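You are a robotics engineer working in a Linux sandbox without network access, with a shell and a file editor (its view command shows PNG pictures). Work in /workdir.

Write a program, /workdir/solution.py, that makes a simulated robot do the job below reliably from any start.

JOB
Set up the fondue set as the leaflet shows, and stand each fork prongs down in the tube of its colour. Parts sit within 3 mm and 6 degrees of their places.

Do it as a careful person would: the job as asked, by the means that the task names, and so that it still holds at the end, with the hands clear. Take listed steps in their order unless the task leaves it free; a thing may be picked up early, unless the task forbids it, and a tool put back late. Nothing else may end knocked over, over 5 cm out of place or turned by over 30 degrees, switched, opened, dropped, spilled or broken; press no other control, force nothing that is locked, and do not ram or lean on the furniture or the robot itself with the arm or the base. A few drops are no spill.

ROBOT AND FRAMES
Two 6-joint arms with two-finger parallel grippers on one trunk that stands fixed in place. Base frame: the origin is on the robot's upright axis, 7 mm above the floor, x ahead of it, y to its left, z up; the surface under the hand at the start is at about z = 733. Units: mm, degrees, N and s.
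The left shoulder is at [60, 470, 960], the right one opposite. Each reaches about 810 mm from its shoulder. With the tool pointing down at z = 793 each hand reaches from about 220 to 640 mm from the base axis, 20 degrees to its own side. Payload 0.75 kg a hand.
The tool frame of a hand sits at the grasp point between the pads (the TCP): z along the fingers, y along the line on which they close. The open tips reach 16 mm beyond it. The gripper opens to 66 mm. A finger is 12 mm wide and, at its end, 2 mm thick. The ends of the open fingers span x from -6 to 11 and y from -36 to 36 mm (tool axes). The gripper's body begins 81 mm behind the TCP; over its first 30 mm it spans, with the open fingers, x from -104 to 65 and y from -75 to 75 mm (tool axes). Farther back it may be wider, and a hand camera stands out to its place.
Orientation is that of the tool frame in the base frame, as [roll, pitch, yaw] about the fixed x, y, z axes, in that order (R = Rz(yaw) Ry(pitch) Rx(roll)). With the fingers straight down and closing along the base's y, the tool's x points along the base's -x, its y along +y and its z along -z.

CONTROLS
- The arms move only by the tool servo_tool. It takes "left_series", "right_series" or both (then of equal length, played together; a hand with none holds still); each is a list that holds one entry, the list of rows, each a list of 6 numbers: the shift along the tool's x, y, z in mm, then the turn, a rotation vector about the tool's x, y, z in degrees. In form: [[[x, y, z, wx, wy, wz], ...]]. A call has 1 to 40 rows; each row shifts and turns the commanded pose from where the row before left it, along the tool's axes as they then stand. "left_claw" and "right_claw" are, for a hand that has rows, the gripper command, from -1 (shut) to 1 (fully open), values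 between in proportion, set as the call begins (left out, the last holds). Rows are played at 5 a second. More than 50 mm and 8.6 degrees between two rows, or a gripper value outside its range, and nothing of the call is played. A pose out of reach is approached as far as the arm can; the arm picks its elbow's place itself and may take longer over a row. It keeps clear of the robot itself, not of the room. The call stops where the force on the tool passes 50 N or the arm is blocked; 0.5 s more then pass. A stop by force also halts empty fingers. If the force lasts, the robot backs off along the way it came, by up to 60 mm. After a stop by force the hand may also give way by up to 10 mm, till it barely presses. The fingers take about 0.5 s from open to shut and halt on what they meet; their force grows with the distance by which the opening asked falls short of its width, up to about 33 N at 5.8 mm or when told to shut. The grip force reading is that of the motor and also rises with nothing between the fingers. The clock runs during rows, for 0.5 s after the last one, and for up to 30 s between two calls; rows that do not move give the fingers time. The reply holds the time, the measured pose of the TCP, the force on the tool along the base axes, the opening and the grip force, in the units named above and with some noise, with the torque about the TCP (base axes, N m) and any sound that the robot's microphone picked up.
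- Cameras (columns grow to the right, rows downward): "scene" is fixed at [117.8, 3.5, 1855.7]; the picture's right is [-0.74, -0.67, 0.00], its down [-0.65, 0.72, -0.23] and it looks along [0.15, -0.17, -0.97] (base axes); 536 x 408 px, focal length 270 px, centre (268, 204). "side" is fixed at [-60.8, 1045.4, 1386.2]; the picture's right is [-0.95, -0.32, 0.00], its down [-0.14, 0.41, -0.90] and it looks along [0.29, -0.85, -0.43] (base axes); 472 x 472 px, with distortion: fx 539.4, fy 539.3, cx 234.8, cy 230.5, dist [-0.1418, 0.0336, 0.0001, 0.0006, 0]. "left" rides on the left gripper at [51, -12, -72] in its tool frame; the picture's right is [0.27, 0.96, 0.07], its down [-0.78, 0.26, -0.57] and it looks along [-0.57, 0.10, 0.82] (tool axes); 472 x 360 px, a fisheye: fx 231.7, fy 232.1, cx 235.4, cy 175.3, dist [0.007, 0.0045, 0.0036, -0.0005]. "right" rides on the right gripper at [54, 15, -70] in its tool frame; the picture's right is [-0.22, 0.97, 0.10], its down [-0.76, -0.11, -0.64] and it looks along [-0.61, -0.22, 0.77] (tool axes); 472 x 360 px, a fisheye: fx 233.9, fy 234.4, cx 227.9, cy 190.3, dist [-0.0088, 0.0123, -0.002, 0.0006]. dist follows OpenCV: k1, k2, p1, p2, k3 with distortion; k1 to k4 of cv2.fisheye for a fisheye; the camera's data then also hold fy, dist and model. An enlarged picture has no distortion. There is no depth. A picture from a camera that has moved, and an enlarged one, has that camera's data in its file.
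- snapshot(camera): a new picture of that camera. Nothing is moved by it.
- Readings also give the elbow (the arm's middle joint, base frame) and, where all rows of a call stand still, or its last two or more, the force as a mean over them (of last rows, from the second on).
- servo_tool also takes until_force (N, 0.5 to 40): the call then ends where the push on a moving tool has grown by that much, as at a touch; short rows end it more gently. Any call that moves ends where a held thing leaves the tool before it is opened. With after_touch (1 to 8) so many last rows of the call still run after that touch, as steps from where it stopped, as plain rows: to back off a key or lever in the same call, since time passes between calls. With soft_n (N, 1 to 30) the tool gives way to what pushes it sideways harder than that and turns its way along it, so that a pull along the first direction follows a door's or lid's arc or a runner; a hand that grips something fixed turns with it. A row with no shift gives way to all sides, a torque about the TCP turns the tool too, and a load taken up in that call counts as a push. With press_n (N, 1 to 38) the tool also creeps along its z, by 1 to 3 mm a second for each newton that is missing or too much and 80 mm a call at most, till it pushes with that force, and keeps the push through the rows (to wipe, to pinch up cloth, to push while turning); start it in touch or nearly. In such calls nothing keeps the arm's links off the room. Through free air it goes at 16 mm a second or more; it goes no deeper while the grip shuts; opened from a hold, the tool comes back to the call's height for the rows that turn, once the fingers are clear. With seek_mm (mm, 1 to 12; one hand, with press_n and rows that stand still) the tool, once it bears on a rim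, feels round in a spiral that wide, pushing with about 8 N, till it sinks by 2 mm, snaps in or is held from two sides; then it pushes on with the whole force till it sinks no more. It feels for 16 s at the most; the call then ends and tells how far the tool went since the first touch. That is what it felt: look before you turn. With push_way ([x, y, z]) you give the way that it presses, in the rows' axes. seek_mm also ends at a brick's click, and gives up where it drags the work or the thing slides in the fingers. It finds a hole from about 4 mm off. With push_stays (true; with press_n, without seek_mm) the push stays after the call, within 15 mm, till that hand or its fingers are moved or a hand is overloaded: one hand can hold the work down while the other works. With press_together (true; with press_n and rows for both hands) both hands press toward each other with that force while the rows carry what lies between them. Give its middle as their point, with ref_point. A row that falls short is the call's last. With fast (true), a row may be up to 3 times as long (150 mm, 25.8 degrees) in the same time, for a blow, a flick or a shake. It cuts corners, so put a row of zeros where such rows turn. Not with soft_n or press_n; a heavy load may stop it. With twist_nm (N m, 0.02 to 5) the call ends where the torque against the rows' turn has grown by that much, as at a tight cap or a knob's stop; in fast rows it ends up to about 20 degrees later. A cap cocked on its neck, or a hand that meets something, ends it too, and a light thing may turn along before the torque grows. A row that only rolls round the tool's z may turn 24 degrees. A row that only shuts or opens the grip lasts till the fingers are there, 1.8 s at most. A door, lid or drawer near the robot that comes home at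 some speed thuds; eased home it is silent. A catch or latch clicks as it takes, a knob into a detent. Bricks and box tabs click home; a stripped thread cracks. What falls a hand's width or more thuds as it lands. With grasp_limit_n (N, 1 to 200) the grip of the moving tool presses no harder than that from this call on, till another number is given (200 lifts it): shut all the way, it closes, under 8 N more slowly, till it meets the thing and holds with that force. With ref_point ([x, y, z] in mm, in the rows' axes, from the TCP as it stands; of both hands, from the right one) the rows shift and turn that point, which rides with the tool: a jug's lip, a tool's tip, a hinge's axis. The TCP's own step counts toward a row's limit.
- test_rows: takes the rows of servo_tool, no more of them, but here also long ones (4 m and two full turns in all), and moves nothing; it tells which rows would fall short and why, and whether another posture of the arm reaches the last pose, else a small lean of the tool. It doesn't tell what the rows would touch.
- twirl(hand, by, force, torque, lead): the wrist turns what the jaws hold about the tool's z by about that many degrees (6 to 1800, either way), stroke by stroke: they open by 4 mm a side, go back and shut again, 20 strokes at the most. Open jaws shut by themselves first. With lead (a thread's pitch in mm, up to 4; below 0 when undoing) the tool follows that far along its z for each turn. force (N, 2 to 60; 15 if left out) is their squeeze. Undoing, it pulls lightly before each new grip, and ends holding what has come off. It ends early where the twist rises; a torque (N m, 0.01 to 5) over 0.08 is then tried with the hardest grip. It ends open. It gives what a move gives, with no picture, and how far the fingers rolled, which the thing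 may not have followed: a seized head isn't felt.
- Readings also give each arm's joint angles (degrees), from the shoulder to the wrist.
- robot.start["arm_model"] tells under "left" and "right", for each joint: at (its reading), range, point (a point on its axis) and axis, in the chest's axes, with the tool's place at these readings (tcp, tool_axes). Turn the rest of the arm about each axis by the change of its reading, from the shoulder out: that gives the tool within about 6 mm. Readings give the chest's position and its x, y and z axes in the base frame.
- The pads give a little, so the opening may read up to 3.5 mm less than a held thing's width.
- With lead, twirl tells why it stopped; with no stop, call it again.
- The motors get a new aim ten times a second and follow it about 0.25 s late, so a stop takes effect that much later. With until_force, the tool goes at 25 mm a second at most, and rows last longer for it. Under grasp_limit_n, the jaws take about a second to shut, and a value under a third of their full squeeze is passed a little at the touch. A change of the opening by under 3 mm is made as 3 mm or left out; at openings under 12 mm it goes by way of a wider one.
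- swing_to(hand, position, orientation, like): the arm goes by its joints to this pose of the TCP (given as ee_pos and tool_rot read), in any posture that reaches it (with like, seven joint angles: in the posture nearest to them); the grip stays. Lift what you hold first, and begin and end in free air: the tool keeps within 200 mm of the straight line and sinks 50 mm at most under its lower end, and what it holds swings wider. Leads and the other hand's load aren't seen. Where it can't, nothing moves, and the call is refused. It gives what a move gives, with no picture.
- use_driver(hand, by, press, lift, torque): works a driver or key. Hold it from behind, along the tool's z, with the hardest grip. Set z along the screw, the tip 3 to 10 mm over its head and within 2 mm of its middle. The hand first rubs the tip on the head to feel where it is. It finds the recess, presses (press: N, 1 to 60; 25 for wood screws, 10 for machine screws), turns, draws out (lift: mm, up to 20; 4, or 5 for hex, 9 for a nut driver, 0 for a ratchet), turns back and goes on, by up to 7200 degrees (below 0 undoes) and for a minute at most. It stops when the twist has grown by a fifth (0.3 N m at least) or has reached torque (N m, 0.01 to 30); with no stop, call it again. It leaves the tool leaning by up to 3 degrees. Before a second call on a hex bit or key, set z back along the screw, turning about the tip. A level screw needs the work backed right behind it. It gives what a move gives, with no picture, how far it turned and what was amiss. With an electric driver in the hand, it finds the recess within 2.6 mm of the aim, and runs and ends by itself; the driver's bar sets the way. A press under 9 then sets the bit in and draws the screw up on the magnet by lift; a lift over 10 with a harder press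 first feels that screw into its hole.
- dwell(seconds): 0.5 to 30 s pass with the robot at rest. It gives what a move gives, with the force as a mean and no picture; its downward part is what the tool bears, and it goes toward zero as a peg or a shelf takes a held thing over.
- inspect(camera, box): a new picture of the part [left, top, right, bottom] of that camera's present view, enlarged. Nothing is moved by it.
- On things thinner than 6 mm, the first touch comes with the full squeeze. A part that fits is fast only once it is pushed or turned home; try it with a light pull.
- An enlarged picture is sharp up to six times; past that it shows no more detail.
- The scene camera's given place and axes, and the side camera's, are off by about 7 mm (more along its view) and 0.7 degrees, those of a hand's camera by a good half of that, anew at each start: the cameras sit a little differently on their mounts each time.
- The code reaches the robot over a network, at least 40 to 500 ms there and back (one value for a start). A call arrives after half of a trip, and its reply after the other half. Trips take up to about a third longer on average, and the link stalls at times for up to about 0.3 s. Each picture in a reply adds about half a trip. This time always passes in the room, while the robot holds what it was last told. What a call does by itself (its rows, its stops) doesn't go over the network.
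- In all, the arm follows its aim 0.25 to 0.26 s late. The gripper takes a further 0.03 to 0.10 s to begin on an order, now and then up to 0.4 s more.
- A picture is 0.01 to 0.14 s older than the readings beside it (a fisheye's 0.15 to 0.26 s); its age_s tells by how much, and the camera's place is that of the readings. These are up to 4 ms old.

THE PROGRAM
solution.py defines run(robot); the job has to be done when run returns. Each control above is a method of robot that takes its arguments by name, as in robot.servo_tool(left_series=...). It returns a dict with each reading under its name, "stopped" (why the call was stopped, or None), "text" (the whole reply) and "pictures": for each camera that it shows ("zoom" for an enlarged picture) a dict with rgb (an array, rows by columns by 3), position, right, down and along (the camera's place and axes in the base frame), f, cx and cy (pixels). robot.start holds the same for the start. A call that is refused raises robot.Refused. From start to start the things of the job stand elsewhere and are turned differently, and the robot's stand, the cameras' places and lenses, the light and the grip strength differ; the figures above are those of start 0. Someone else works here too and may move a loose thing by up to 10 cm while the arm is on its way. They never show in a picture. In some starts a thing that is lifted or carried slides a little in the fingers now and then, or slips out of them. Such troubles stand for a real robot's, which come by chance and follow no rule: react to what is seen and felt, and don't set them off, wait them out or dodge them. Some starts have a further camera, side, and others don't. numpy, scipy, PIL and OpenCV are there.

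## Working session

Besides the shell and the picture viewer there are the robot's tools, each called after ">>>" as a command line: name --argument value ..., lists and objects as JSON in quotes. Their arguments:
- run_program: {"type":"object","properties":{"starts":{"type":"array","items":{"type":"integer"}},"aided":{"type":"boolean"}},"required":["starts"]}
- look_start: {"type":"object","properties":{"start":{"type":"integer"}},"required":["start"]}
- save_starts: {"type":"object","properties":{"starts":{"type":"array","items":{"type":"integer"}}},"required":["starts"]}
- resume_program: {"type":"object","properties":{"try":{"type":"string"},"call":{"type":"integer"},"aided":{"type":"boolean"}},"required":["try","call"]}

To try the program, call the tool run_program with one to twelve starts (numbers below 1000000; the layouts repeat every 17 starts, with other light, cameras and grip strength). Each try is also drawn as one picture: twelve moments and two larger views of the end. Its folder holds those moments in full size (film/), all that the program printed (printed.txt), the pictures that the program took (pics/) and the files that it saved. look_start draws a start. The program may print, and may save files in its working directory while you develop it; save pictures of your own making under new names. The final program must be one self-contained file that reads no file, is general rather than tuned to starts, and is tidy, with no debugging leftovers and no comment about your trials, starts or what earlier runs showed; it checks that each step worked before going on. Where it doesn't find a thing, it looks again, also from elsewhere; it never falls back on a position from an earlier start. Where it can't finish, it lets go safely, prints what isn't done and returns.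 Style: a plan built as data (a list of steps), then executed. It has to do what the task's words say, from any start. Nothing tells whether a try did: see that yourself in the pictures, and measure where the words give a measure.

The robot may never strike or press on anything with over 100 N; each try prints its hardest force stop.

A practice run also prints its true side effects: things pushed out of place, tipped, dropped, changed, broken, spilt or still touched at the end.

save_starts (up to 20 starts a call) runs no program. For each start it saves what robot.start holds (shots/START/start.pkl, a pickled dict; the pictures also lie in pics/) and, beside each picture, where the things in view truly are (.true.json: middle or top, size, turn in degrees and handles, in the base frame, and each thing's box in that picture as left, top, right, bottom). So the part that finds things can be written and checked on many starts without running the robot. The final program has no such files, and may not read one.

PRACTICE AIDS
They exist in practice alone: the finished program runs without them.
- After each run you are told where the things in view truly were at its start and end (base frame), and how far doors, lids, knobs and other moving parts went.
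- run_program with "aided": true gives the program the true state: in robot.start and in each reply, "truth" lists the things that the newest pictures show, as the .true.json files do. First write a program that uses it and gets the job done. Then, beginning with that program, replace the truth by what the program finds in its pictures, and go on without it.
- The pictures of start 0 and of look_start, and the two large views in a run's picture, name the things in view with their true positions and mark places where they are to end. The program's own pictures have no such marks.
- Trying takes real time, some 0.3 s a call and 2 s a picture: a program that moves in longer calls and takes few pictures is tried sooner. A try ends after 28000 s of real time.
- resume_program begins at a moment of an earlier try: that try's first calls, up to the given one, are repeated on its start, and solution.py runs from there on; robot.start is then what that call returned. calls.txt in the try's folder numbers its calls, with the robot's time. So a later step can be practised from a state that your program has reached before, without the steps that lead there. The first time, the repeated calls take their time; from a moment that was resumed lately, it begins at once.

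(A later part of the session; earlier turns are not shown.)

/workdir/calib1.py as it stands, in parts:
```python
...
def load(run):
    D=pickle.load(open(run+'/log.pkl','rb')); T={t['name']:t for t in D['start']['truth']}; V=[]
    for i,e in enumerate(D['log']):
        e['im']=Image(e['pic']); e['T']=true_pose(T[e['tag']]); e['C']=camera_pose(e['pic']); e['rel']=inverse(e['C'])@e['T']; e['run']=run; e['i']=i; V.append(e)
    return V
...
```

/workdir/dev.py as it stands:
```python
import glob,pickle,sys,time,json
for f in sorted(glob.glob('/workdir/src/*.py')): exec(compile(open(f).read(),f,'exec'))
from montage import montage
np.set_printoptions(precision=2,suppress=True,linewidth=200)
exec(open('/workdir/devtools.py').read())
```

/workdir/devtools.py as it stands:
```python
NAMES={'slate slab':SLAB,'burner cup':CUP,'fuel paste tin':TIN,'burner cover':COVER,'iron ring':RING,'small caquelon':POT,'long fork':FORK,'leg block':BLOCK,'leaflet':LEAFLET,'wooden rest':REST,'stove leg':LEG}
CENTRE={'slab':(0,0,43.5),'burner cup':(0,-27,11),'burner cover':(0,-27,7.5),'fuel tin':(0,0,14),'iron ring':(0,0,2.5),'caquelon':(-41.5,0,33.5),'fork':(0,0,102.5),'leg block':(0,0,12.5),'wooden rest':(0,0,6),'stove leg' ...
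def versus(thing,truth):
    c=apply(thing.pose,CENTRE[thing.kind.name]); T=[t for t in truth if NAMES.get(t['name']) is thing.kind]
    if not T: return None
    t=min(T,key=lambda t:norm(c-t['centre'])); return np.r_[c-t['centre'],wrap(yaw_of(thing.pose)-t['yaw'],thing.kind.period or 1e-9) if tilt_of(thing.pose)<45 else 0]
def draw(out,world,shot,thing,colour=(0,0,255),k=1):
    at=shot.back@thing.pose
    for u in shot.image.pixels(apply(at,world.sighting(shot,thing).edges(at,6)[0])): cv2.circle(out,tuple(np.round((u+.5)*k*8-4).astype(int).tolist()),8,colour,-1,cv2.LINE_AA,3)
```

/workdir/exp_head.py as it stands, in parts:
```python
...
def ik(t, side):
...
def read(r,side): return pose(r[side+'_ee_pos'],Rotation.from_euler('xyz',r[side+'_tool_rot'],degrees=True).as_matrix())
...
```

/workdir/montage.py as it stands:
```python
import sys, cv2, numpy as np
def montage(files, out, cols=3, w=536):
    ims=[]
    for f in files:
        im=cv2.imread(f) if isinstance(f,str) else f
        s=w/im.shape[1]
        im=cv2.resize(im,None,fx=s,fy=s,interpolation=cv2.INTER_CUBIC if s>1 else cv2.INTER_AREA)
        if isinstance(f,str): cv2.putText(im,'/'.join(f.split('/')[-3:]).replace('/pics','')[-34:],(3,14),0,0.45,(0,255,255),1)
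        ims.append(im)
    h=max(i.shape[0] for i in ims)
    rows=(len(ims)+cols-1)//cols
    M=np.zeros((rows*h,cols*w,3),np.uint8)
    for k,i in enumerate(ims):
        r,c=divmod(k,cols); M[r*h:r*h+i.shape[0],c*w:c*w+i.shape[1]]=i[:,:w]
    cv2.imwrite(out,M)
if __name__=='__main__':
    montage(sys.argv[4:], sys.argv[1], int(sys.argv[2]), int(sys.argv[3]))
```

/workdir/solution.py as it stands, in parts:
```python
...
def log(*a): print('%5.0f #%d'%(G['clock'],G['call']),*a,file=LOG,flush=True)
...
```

View /workdir/v/m.png

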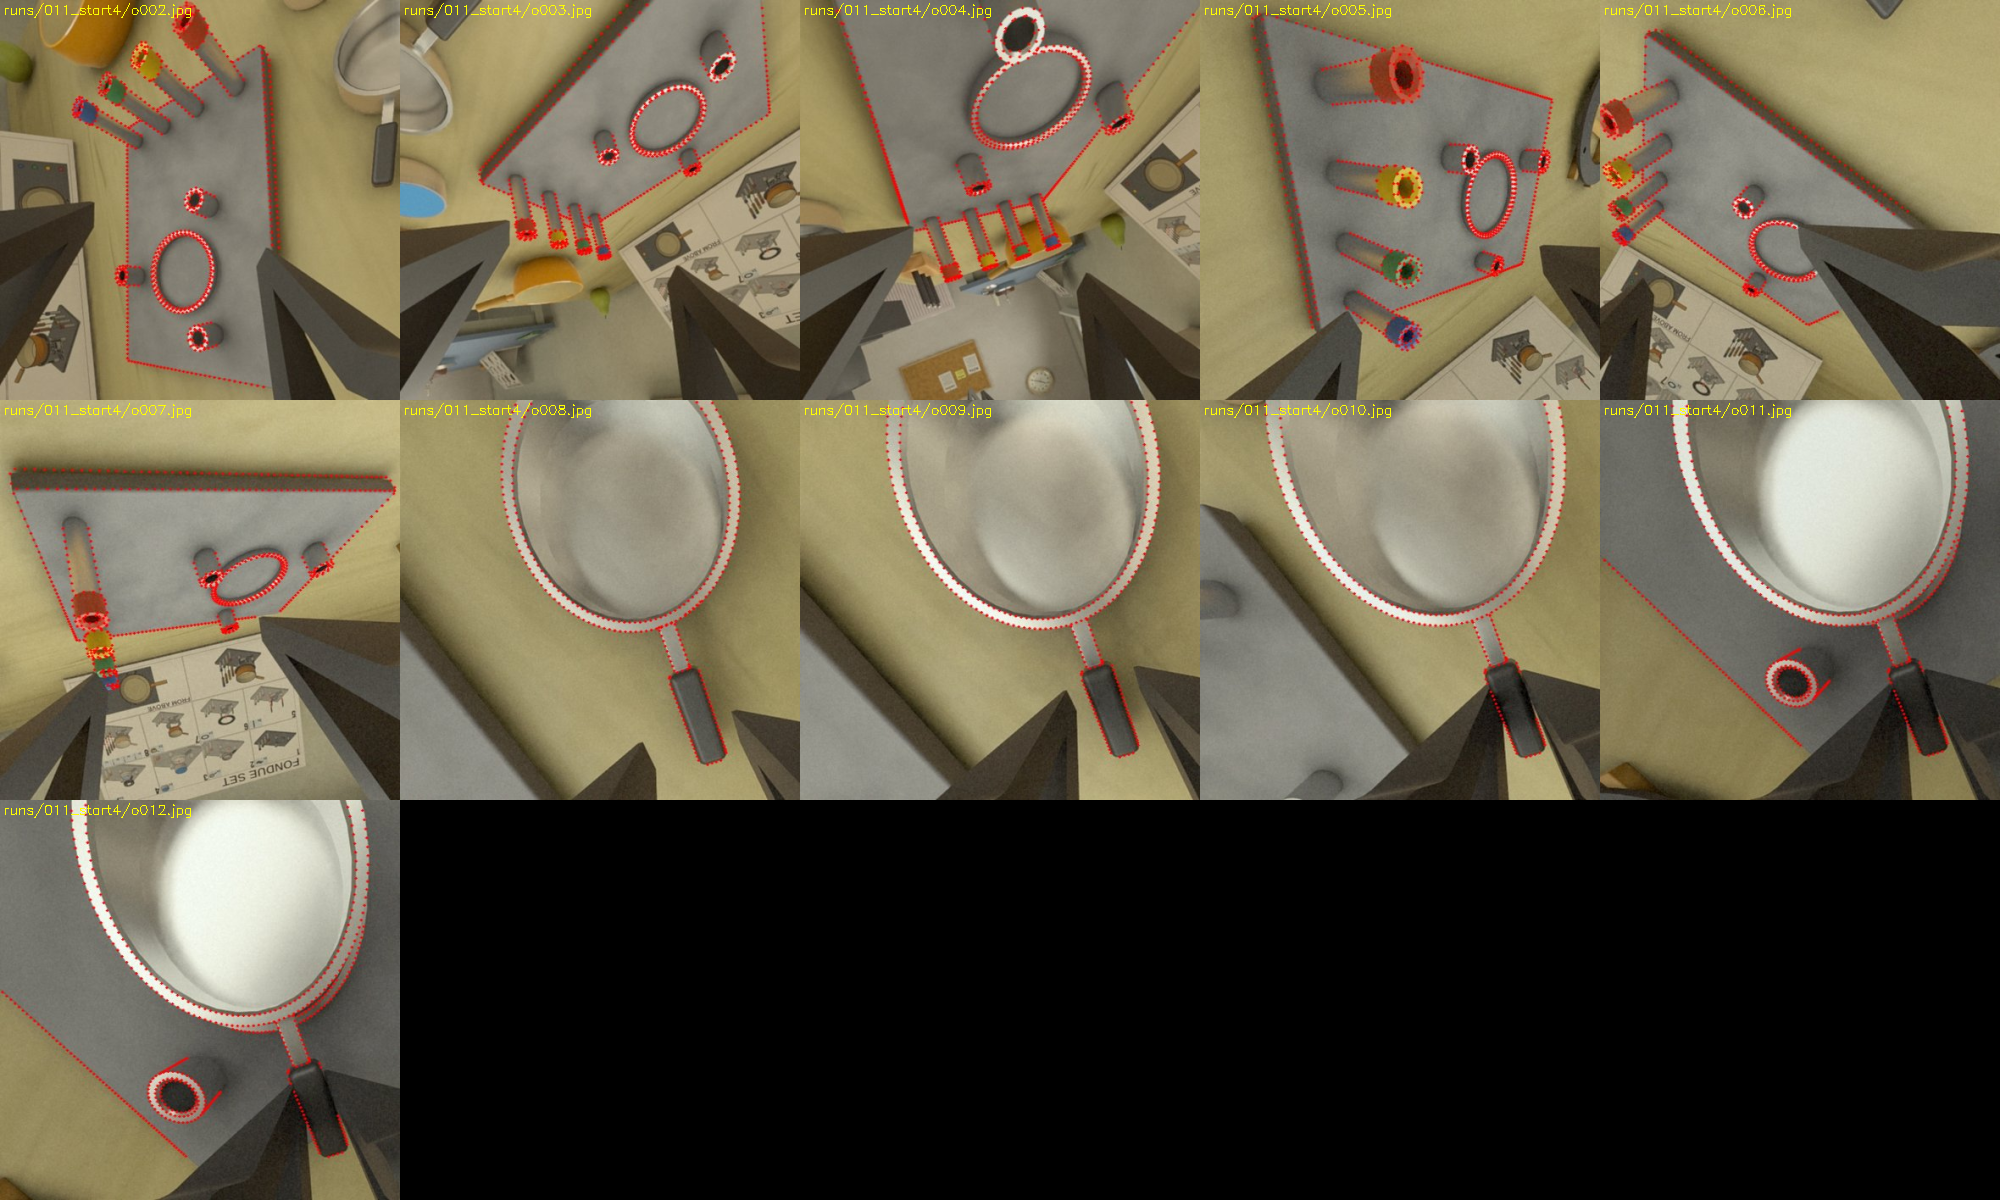

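```bash
cd /workdir && python3 fric.py | cut -c1-175 | head -60
```

```text
posture [ 9.54 18.1  94.72  2.17 34.15 -3.67]
far   cmd [ 4.9  4.9 -4.9 -4.9 -4.9 -4.9] q [ 4.59  3.05 -4.08 -4.96 -4.6  -3.84] lag [ 0.02 -0.24 -0.81  0.26 -0.32 -0.83]
rest  cmd [ 4.9  4.9 -4.9 -4.9 -4.9 -4.9] q [ 4.59  3.07 -4.1  -4.96 -4.59 -3.85] lag [ 0.03 -0.26 -0.78  0.26 -0.33 -0.83]
big   cmd [ 2.  2. -2. -2. -2. -2.] q [ 2.12  2.2  -2.09 -2.5  -2.06 -1.54] lag [-0.4  -2.29  0.1   0.7   0.05 -0.23]
big   cmd [0. 0. 0. 0. 0. 0.] q [0. 0. 0. 0. 0. 0.] lag [-0.29 -2.09  0.02  0.2  -0.01  0.22]
on    cmd [-0.06 -0.06  0.06  0.06  0.06  0.06] q [-0.28 -0.02  0.06  0.4   0.23 -0.17] lag [-0.07 -2.14  0.02 -0.14 -0.19  0.45]
on    cmd [-0.12 -0.12  0.12  0.12  0.12  0.12] q [-0.28 -0.04  0.02 -0.19  0.26  0.66] lag [-0.13 -2.17  0.12  0.51 -0.16 -0.31]
on    cmd [-0.18 -0.18  0.18  0.18  0.18  0.18] q [-0.28 -0.07  0.02 -0.2   0.29  0.66] lag [-0.19 -2.2   0.17  0.58 -0.12 -0.26]
on    cmd [-0.24 -0.24  0.24  0.24  0.24  0.24] q [-0.37 -0.08 -0.01  0.29  0.39  0.49] lag [-0.16 -2.25  0.26  0.15 -0.16 -0.03]
on    cmd [-0.3 -0.3  0.3  0.3  0.3  0.3] q [-0.4  -0.07  0.04  0.19  0.42  0.73] lag [-0.19 -2.32  0.28  0.31 -0.13 -0.21]
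on    cmd [-0.36 -0.36  0.36  0.36  0.36  0.36] q [-0.46 -0.17  0.28  0.34  0.27  0.63] lag [-0.19 -2.28  0.1   0.22  0.08 -0.05]
on    cmd [-0.42 -0.42  0.42  0.42  0.42  0.42] q [-0.47 -0.12  0.19  0.35  0.4   0.64] lag [-0.24 -2.39  0.24  0.27  0.   -0.  ]
on    cmd [-0.48 -0.48  0.48  0.48  0.48  0.48] q [-0.5  -0.43  0.72  0.5   0.28  0.58] lag [-0.27 -2.14 -0.22  0.18  0.19  0.12]
back  cmd [-0.41 -0.23  0.36  0.33  0.38  0.33] q [-0.53 -0.5   0.82  0.52  0.25  0.54] lag [-0.17 -1.82 -0.45  0.01  0.12  0.02]
back  cmd [-0.34  0.02  0.24  0.18  0.28  0.18] q [-0.53 -0.5   0.82  0.52  0.25  0.54] lag [-0.1  -1.57 -0.57 -0.14  0.02 -0.13]
back  cmd [-0.27  0.27  0.12  0.03  0.18  0.03] q [-0.5  -0.47  0.65 -0.04  0.34  0.64] lag [-0.06 -1.36 -0.52  0.28 -0.17 -0.39]
back  cmd [-0.2   0.52  0.   -0.12  0.08 -0.12] q [-0.53 -0.46  0.65  0.05  0.35  0.45] lag [ 0.04 -1.11 -0.63  0.03 -0.29 -0.35]
back  cmd [-0.13  0.77 -0.12 -0.27 -0.02 -0.27] q [-0.48 -0.45  0.65 -0.42  0.28  0.57] lag [ 0.06 -0.87 -0.76  0.35 -0.31 -0.62]
back  cmd [-0.06  1.02 -0.24 -0.42 -0.12 -0.42] q [-0.44 -0.46  0.49 -0.41  0.16  0.48] lag [ 0.09 -0.61 -0.72  0.19 -0.3  -0.68]
back  cmd [ 0.01  1.27 -0.36 -0.57 -0.22 -0.57] q [-0.37 -0.44  0.32 -0.69  0.15  0.39] lag [ 0.09 -0.38 -0.66  0.32 -0.38 -0.74]
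back  cmd [ 0.08  1.52 -0.48 -0.72 -0.32 -0.72] q [-0.22 -0.43  0.37 -0.77 -0.28  0.1 ] lag [ 0.01 -0.15 -0.84  0.25 -0.06 -0.59]
back  cmd [ 0.15  1.77 -0.6  -0.87 -0.42 -0.87] q [-0.21 -0.05  0.21 -0.48 -0.33 -0.67] lag [ 0.07 -0.27 -0.79 -0.19 -0.1   0.02]
back  cmd [ 0.22  2.02 -0.72 -1.02 -0.52 -1.02] q [-0.1   0.27 -0.17 -0.95 -0.12 -0.73] lag [ 0.03 -0.34 -0.54  0.13 -0.41 -0.07]
back  cmd [ 0.29  2.27 -0.84 -1.17 -0.62 -1.17] q [-0.08  0.42 -0.25 -0.98 -0.17 -0.86] lag [ 0.08 -0.24 -0.57  0.01 -0.47 -0.08]
back  cmd [ 0.36  2.52 -0.96 -1.32 -0.72 -1.32] q [-0.07  0.73 -0.43 -0.9  -0.1  -1.  ] lag [ 0.14 -0.3  -0.52 -0.22 -0.64 -0.1 ]
back  cmd [ 0.43  2.77 -1.08 -1.47 -0.82 -1.47] q [-0.01  0.84 -0.54 -0.95 -0.59 -1.14] lag [ 0.15 -0.17 -0.53 -0.32 -0.25 -0.11]
back  cmd [ 0.5   3.02 -1.2  -1.62 -0.92 -1.62] q [ 0.22  1.13 -0.58 -1.56 -0.58 -1.08] lag [-0.01 -0.2  -0.6   0.14 -0.35 -0.32]
big   cmd [ 2.5   5.02 -3.2  -3.62 -2.92 -3.62] q [ 2.12  2.98 -2.15 -3.57 -2.66 -2.83] lag [ 0.09 -0.05 -1.03  0.15 -0.27 -0.57]
rest  cmd [ 2.5   5.02 -3.2  -3.62 -2.92 -3.62] q [ 2.14  3.01 -2.21 -3.68 -2.64 -2.81] lag [ 0.07 -0.08 -0.97  0.26 -0.3  -0.59]
posture [  0.54  21.46  79.85  30.04  64.46 -68.93]
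far   cmd [-4.9 -4.9 -4.9 -4.9 -4.9  4.9] q [-4.61 -4.67 -4.44 -4.63 -4.58  4.84] lag [-0.1  -0.52 -0.43  0.24 -0.13 -0.12]
rest  cmd [-4.9 -4.9 -4.9 -4.9 -4.9  4.9] q [-4.63 -4.7  -4.38 -4.52 -4.64  4.76] lag [-0.08 -0.49 -0.49  0.13 -0.08 -0.04]
big   cmd [-2. -2. -2. -2. -2.  2.] q [-2.   -1.96 -2.07 -1.83 -2.3   1.96] lag [ 0.19 -0.33  0.1   0.33  0.48 -0.14]
big   cmd [0. 0. 0. 0. 0. 0.] q [0. 0. 0. 0. 0. 0.] lag [ 0.19 -0.29  0.04  0.51  0.19 -0.18]
on    cmd [ 0.1  0.1  0.1  0.1  0.1 -0.1] q [ 0.13  0.06  0.29  0.21 -0.03 -0.07] lag [ 0.16 -0.25 -0.15  0.4   0.31 -0.22]
on    cmd [ 0.2  0.2  0.2  0.2  0.2 -0.2] q [ 0.19  0.13  0.48  0.22  0.06 -0.3 ] lag [ 0.2  -0.22 -0.24  0.49  0.33 -0.08]
on    cmd [ 0.3  0.3  0.3  0.3  0.3 -0.3] q [ 0.39  0.12  0.5   0.22  0.05 -0.31] lag [ 0.11 -0.11 -0.16  0.59  0.44 -0.17]
on    cmd [ 0.4  0.4  0.4  0.4  0.4 -0.4] q [ 0.45  0.46  0.45  0.42  0.36 -0.28] lag [ 0.14 -0.35 -0.02  0.49  0.23 -0.3 ]
on    cmd [ 0.5  0.5  0.5  0.5  0.5 -0.5] q [ 0.59  0.44  0.43  0.4   0.43 -0.31] lag [ 0.1  -0.23  0.1   0.61  0.26 -0.37]
on    cmd [ 0.6  0.6  0.6  0.6  0.6 -0.6] q [ 0.7   0.59  0.54  0.65  0.68 -0.36] lag [ 0.09 -0.29  0.09  0.45  0.11 -0.42]
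on    cmd [ 0.7  0.7  0.7  0.7  0.7 -0.7] q [ 0.73  0.61  0.84  0.77  0.65 -0.63] lag [ 0.16 -0.2  -0.1   0.44  0.23 -0.25]
on    cmd [ 0.8  0.8  0.8  0.8  0.8 -0.8] q [ 0.72  0.82  0.76  0.97  1.13 -0.78] lag [ 0.27 -0.31  0.08  0.34 -0.15 -0.2 ]
back  cmd [ 0.73  0.55  0.68  0.65  0.7  -0.65] q [ 0.73  0.92  0.91  0.99  1.09 -0.79] lag [ 0.19 -0.66 -0.19  0.17 -0.2  -0.04]
back  cmd [ 0.66  0.3   0.56  0.5   0.6  -0.5 ] q [ 0.73  0.98  0.8   0.77  1.23 -0.72] lag [ 0.12 -0.97 -0.2   0.23 -0.45  0.04]
back  cmd [ 0.59  0.05  0.44  0.35  0.5  -0.35] q [ 0.73  0.95  0.85  0.79  1.16 -0.65] lag [ 0.05 -1.19 -0.38  0.07 -0.47  0.12]
back  cmd [ 0.52 -0.2   0.32  0.2   0.4  -0.2 ] q [ 0.74  0.94  0.79  0.63  0.73 -0.56] lag [-0.03 -1.43 -0.44  0.07 -0.14  0.18]
back  cmd [ 0.45 -0.45  0.2   0.05  0.3  -0.05] q [ 0.75  0.91  0.82  0.43  0.58 -0.25] lag [-0.11 -1.65 -0.58  0.13 -0.09  0.02]
back  cmd [ 0.38 -0.7   0.08 -0.1   0.2   0.1 ] q [0.67 0.91 0.32 0.14 0.72 0.15] lag [-0.09 -1.91 -0.2   0.27 -0.33 -0.24]
back  cmd [ 0.31 -0.95 -0.04 -0.25  0.1   0.25] q [ 0.67  0.89  0.38 -0.    0.48  0.3 ] lag [-0.16 -2.13 -0.38  0.26 -0.19 -0.23]
back  cmd [ 0.24 -1.2  -0.16 -0.4   0.    0.4 ] q [ 0.51  0.86  0.42 -0.03  0.39  0.25] lag [-0.08 -2.36 -0.55  0.14 -0.21 -0.03]
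back  cmd [ 0.17 -1.45 -0.28 -0.55 -0.1   0.55] q [ 0.52  0.76  0.35 -0.36  0.3   0.52] lag [-0.16 -2.51 -0.59  0.32 -0.21 -0.15]
back  cmd [ 0.1 -1.7 -0.4 -0.7 -0.2  0.7] q [ 0.36  0.58  0.25 -0.43  0.3   0.53] lag [-0.07 -2.57 -0.62  0.23 -0.31 -0.01]
back  cmd [ 0.03 -1.95 -0.52 -0.85 -0.3   0.85] q [ 0.32  0.41  0.11 -0.4   0.28  0.5 ] lag [-0.1  -2.66 -0.6   0.06 -0.4   0.17]
back  cmd [-0.04 -2.2  -0.64 -1.   -0.4   1.  ] q [ 0.34 -0.12  0.04 -0.68 -0.23  0.72] lag [-0.19 -2.37 -0.65  0.19  0.02  0.1 ]
back  cmd [-0.11 -2.45 -0.76 -1.15 -0.5   1.15] q [ 0.25 -0.21 -0.07 -0.78 -0.31  0.95] lag [-0.17 -2.53 -0.65  0.14 -0.    0.02]
back  cmd [-0.18 -2.7  -0.88 -1.3  -0.6   1.3 ] q [ 0.21 -0.45 -0.18 -1.09 -0.36  1.23] lag [-0.2  -2.55 -0.67  0.29 -0.05 -0.11]
big   cmd [-2.18 -4.7  -2.88 -3.3  -2.6   3.3 ] q [-1.65 -2.6  -1.77 -2.87 -2.31  2.95] lag [-0.34 -2.4  -1.08  0.08 -0.1   0.17]
rest  cmd [-2.18 -4.7  -2.88 -3.3  -2.6   3.3 ] q [-1.66 -2.61 -1.78 -2.91 -2.39  2.97] lag [-0.33 -2.38 -1.07  0.12 -0.03  0.15]
[-0.    0.05 -0.06 -0.01  0.05 -0.05] [0.04 0.04 0.05 0.05 0.05 0.06]
```

```bash
cd /workdir && python3 - <<'EOF'
exec(open('dev.py').read())
exec(open('exp_head.py').read().split('def run')[0])
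last=None
for r in('006','007'):
  d=pickle.load(open(f'runs/{r}_start13/log.pkl','rb'))
  for e in d['log']:
    if e['camera']=='right' and e['read'] and 'cmd' in e['read']:
        side='right'; q=ik(read(e['read'],side),side); c=ik(e['read']['cmd'],side)
        if q is None or c is None: continue
        if last is not None and np.abs(q-last).max()>.02: print('dq',np.round(q-last,1),'lag',c-q)
        last=q
EOF
grep -n "swing\|servo" exp1.py | head; grep -n "swing\|servo" runs/007_start13/solution.py | tail -5
```

```text
dq [ 12.3 -16.5  48.  -39.6 -36.   15.9] lag [ 0.16 -2.43  0.26 -0.59 -0.39  0.32]
dq [ -40.    -7.3    5.8   94.5   -3.8 -143.4] lag [-0.28 -2.18 -0.03  0.61  0.04 -0.57]
dq [ -0.6   7.6  -1.   18.8  -2.5 -22.7] lag [-0.29 -0.1  -0.81  0.29  0.17 -0.53]
dq [  51.9   27.9  -56.7 -105.7   50.6  200.6] lag [ 0.23 -0.23 -0.75 -0.71  0.2   0.38]
dq [ -5.8  -6.6  20.2  -2.8 -17.6 -25.9] lag [-0.23 -2.89  0.08 -0.18 -0.28 -0.47]
dq [ -56.2  -20.7   39.6  113.2  -21.5 -179.2] lag [-0.26 -2.18  0.    0.51  0.14 -0.44]
dq [ 32.7  28.6 -78.7 -71.4  44.7 129.4] lag [ 0.27 -0.3  -0.86 -0.19  0.23  0.26]
dq [ 20.3 -16.9  52.6 -41.  -36.1  65.9] lag [ 0.24 -2.7   0.07 -0.35 -0.17  0.09]
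dq [-17.1   0.4 -24.4  36.7  18.3 -62.5] lag [-0.24 -0.41 -0.58  0.26 -0.18 -0.4 ]
dq [ -19.9  -17.1   55.1   73.9  -49.9 -113.7] lag [-0.01 -2.34  0.1  -0.15 -0.46  0.11]
dq [  41.7    3.2  -11.7 -122.6   25.6  157.5] lag [ 0.12 -0.2  -0.71 -0.41  0.19  0.32]
dq [-16.8  29.5 -77.2  44.1  49.8 -30.3] lag [-0.23 -0.47 -0.55  0.12 -0.   -0.16]
dq [  4.4 -31.6  78.3 -31.  -63.5  -3.9] lag [ 0.24 -2.46  0.3  -0.63 -0.21  0.28]
dq [ -9.5  13.6 -36.2  33.1  28.7 -34.2] lag [-0.23 -0.37 -0.65  0.13 -0.15 -0.23]
dq [ 28.8  17.3  -5.  -42.3  16.2  81.2] lag [ 0.17 -0.53 -0.31 -0.68 -0.07  0.53]
dq [ -23.   -10.4    4.2   52.4   -6.5 -174.7] lag [ 0.34 -0.36 -0.61 -0.13 -0.16 -0.1 ]
dq [ -6.1  -7.8  18.   10.3 -16.5  18.3] lag [-0.13 -2.65  0.11  0.17 -0.23  0.27]
dq [  8.2  13.  -27.1 -14.4  24.8  15. ] lag [ 0.22 -0.19 -0.96 -0.2   0.44  0.36]
dq [-15.6 -22.9  40.6   9.5 -14.3 109. ] lag [-0.25 -2.3   0.06  0.32 -0.17  0.36]
dq [ -3.7  -2.5   3.5   4.4  -3.  -19. ] lag [-0.26 -2.2   0.06  0.08 -0.08 -0.11]
dq [  7.5   3.8  -6.  -10.8   2.4 -44.6] lag [ 0.17 -0.29 -0.57 -0.04  0.05 -0.46]
dq [-20.6 -15.1  13.1   0.5  -2.1  -2.2] lag [-0.13 -1.98  0.11  0.01 -0.18  0.03]
dq [-15.6  -5.5  17.8  23.1 -20.7 -55. ] lag [-0.29 -1.75  0.09  0.47 -0.12 -0.41]
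dq [ 13.3  -7.7  -0.6 -20.    6.   64.3] lag [ 0.14 -1.75 -0.65 -0.12 -0.05  0.3 ]
dq [-19.   22.1 -40.    3.4  18.1 -37.5] lag [-0.15 -0.27 -0.58  0.16 -0.08 -0.22]
dq [-29.8  21.1  -0.9  42.6   9.  -68.2] lag [-0.23 -0.24 -0.57  0.55  0.31 -0.23]
dq [ 25.3  -5.4 -10.4 -33.4  -5.3  -3.6] lag [ 0.23 -2.56 -0.82 -0.01 -0.02 -0.03]
dq [  7.9 -22.2  25.5 -12.4 -17.1  98. ] lag [ 0.19 -2.21 -0.03 -0.13 -0.09  0.39]
dq [ 35.1  37.  -36.5  10.2 -15.2  -5.4] lag [ 0.21 -0.31 -0.    0.18 -0.26 -0.14]
dq [ 15.8  12.  -24.7 -42.4  30.5  91.9] lag [ 0.18 -0.59  0.48 -0.29 -0.45  0.61]
dq [ -5.5  -9.2  19.4   8.4 -23.9 -50.2] lag [-0.17 -0.38 -0.13  0.05 -0.13 -0.17]
dq [  8.5   6.6  -8.8 -20.3  15.9  43.6] lag [ 0.17 -0.63  0.63 -0.58 -0.66  0.51]
dq [-29.  -35.3  53.3  58.9 -39.8 -75.9] lag [-0.   -0.15  0.1  -0.21 -0.5   0.15]
dq [ 30.3  11.   -4.9 -88.3  35.1 104.9] lag [ 0.18 -0.09  0.2  -0.57 -0.05  0.48]
dq [ -3.9  11.5 -32.9  28.1  22.2  -7.7] lag [-0.12 -0.35  0.03 -0.32 -0.17  0.24]
dq [ -19.8  -16.8   46.   113.4  -45.9 -211.6] lag [-0.12 -0.13  0.07  0.02 -0.18  0.  ]
dq [ -6.5   9.2 -18.7 -18.5  25.2 -13.4] lag [-0.08 -0.26  0.1   0.34 -0.17 -0.12]
dq [ 40.5  28.4 -53.8 -81.2  44.2 288.6] lag [ 0.18 -0.38  0.26 -0.05 -0.2   0.15]
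dq [ -40.3   -9.1   22.3   73.5  -19.  -264.1] lag [-0.09 -0.08 -0.29  0.36  0.18 -0.17]
dq [  37.1  -41.8   79.7 -144.7  -49.4  232.6] lag [ 0.13 -0.08  0.08  0.33 -0.13 -0.36]
dq [ -73.8   18.   -40.5  143.8   47.  -260.6] lag [-0.11 -0.02 -0.09  0.14  0.15 -0.18]
dq [  1.1 -20.3  16.   -2.6 -16.7  -8.3] lag [ 0.15 -0.15  0.03  0.25 -0.08 -0.1 ]
dq [ 44.1  39.5 -53.6 -86.5  27.7 256. ] lag [ 0.24 -0.23  0.08 -0.29 -0.04  0.21]
dq [ -3.3  -1.9  -9.2   9.4   4.4 -13.8] lag [-0.06 -0.34  0.17 -0.15 -0.1   0.25]
dq [ -2.3 -24.4  45.3  -9.6 -38.3  -3.1] lag [-0.07 -0.19  0.16 -0.45 -0.19  0.28]
dq [ -55.     9.4   -4.   102.     6.3 -212.9] lag [-0.08 -0.24  0.    0.31 -0.11 -0.07]
24:def swing(robot,side,t):
26:    return robot.swing_to(hand=side,position=t[:3,3].tolist(),orientation=rpy(t),like=np.insert(q*signs(side),2,0).tolist())
40:        return swing(robot,side,flat(230,s*680,1080,s*50)@turn(1,180))
62:            try: r=swing(robot,side,tool)
143:            r=robot.servo_tool(**{side+'_series':[[[0]*6]*4],side+'_claw':o/33-1})
145:        robot.servo_tool(**{side+'_series':[[[0]*6]*4],side+'_claw':1})
150:            try: r=robot.swing_to(hand='right',position=tool[:3,3].tolist(),orientation=rpy(tool))
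169:                    swing(robot,side,up); r=swing(robot,side,tool)
176:                swing(robot,side,up)
```

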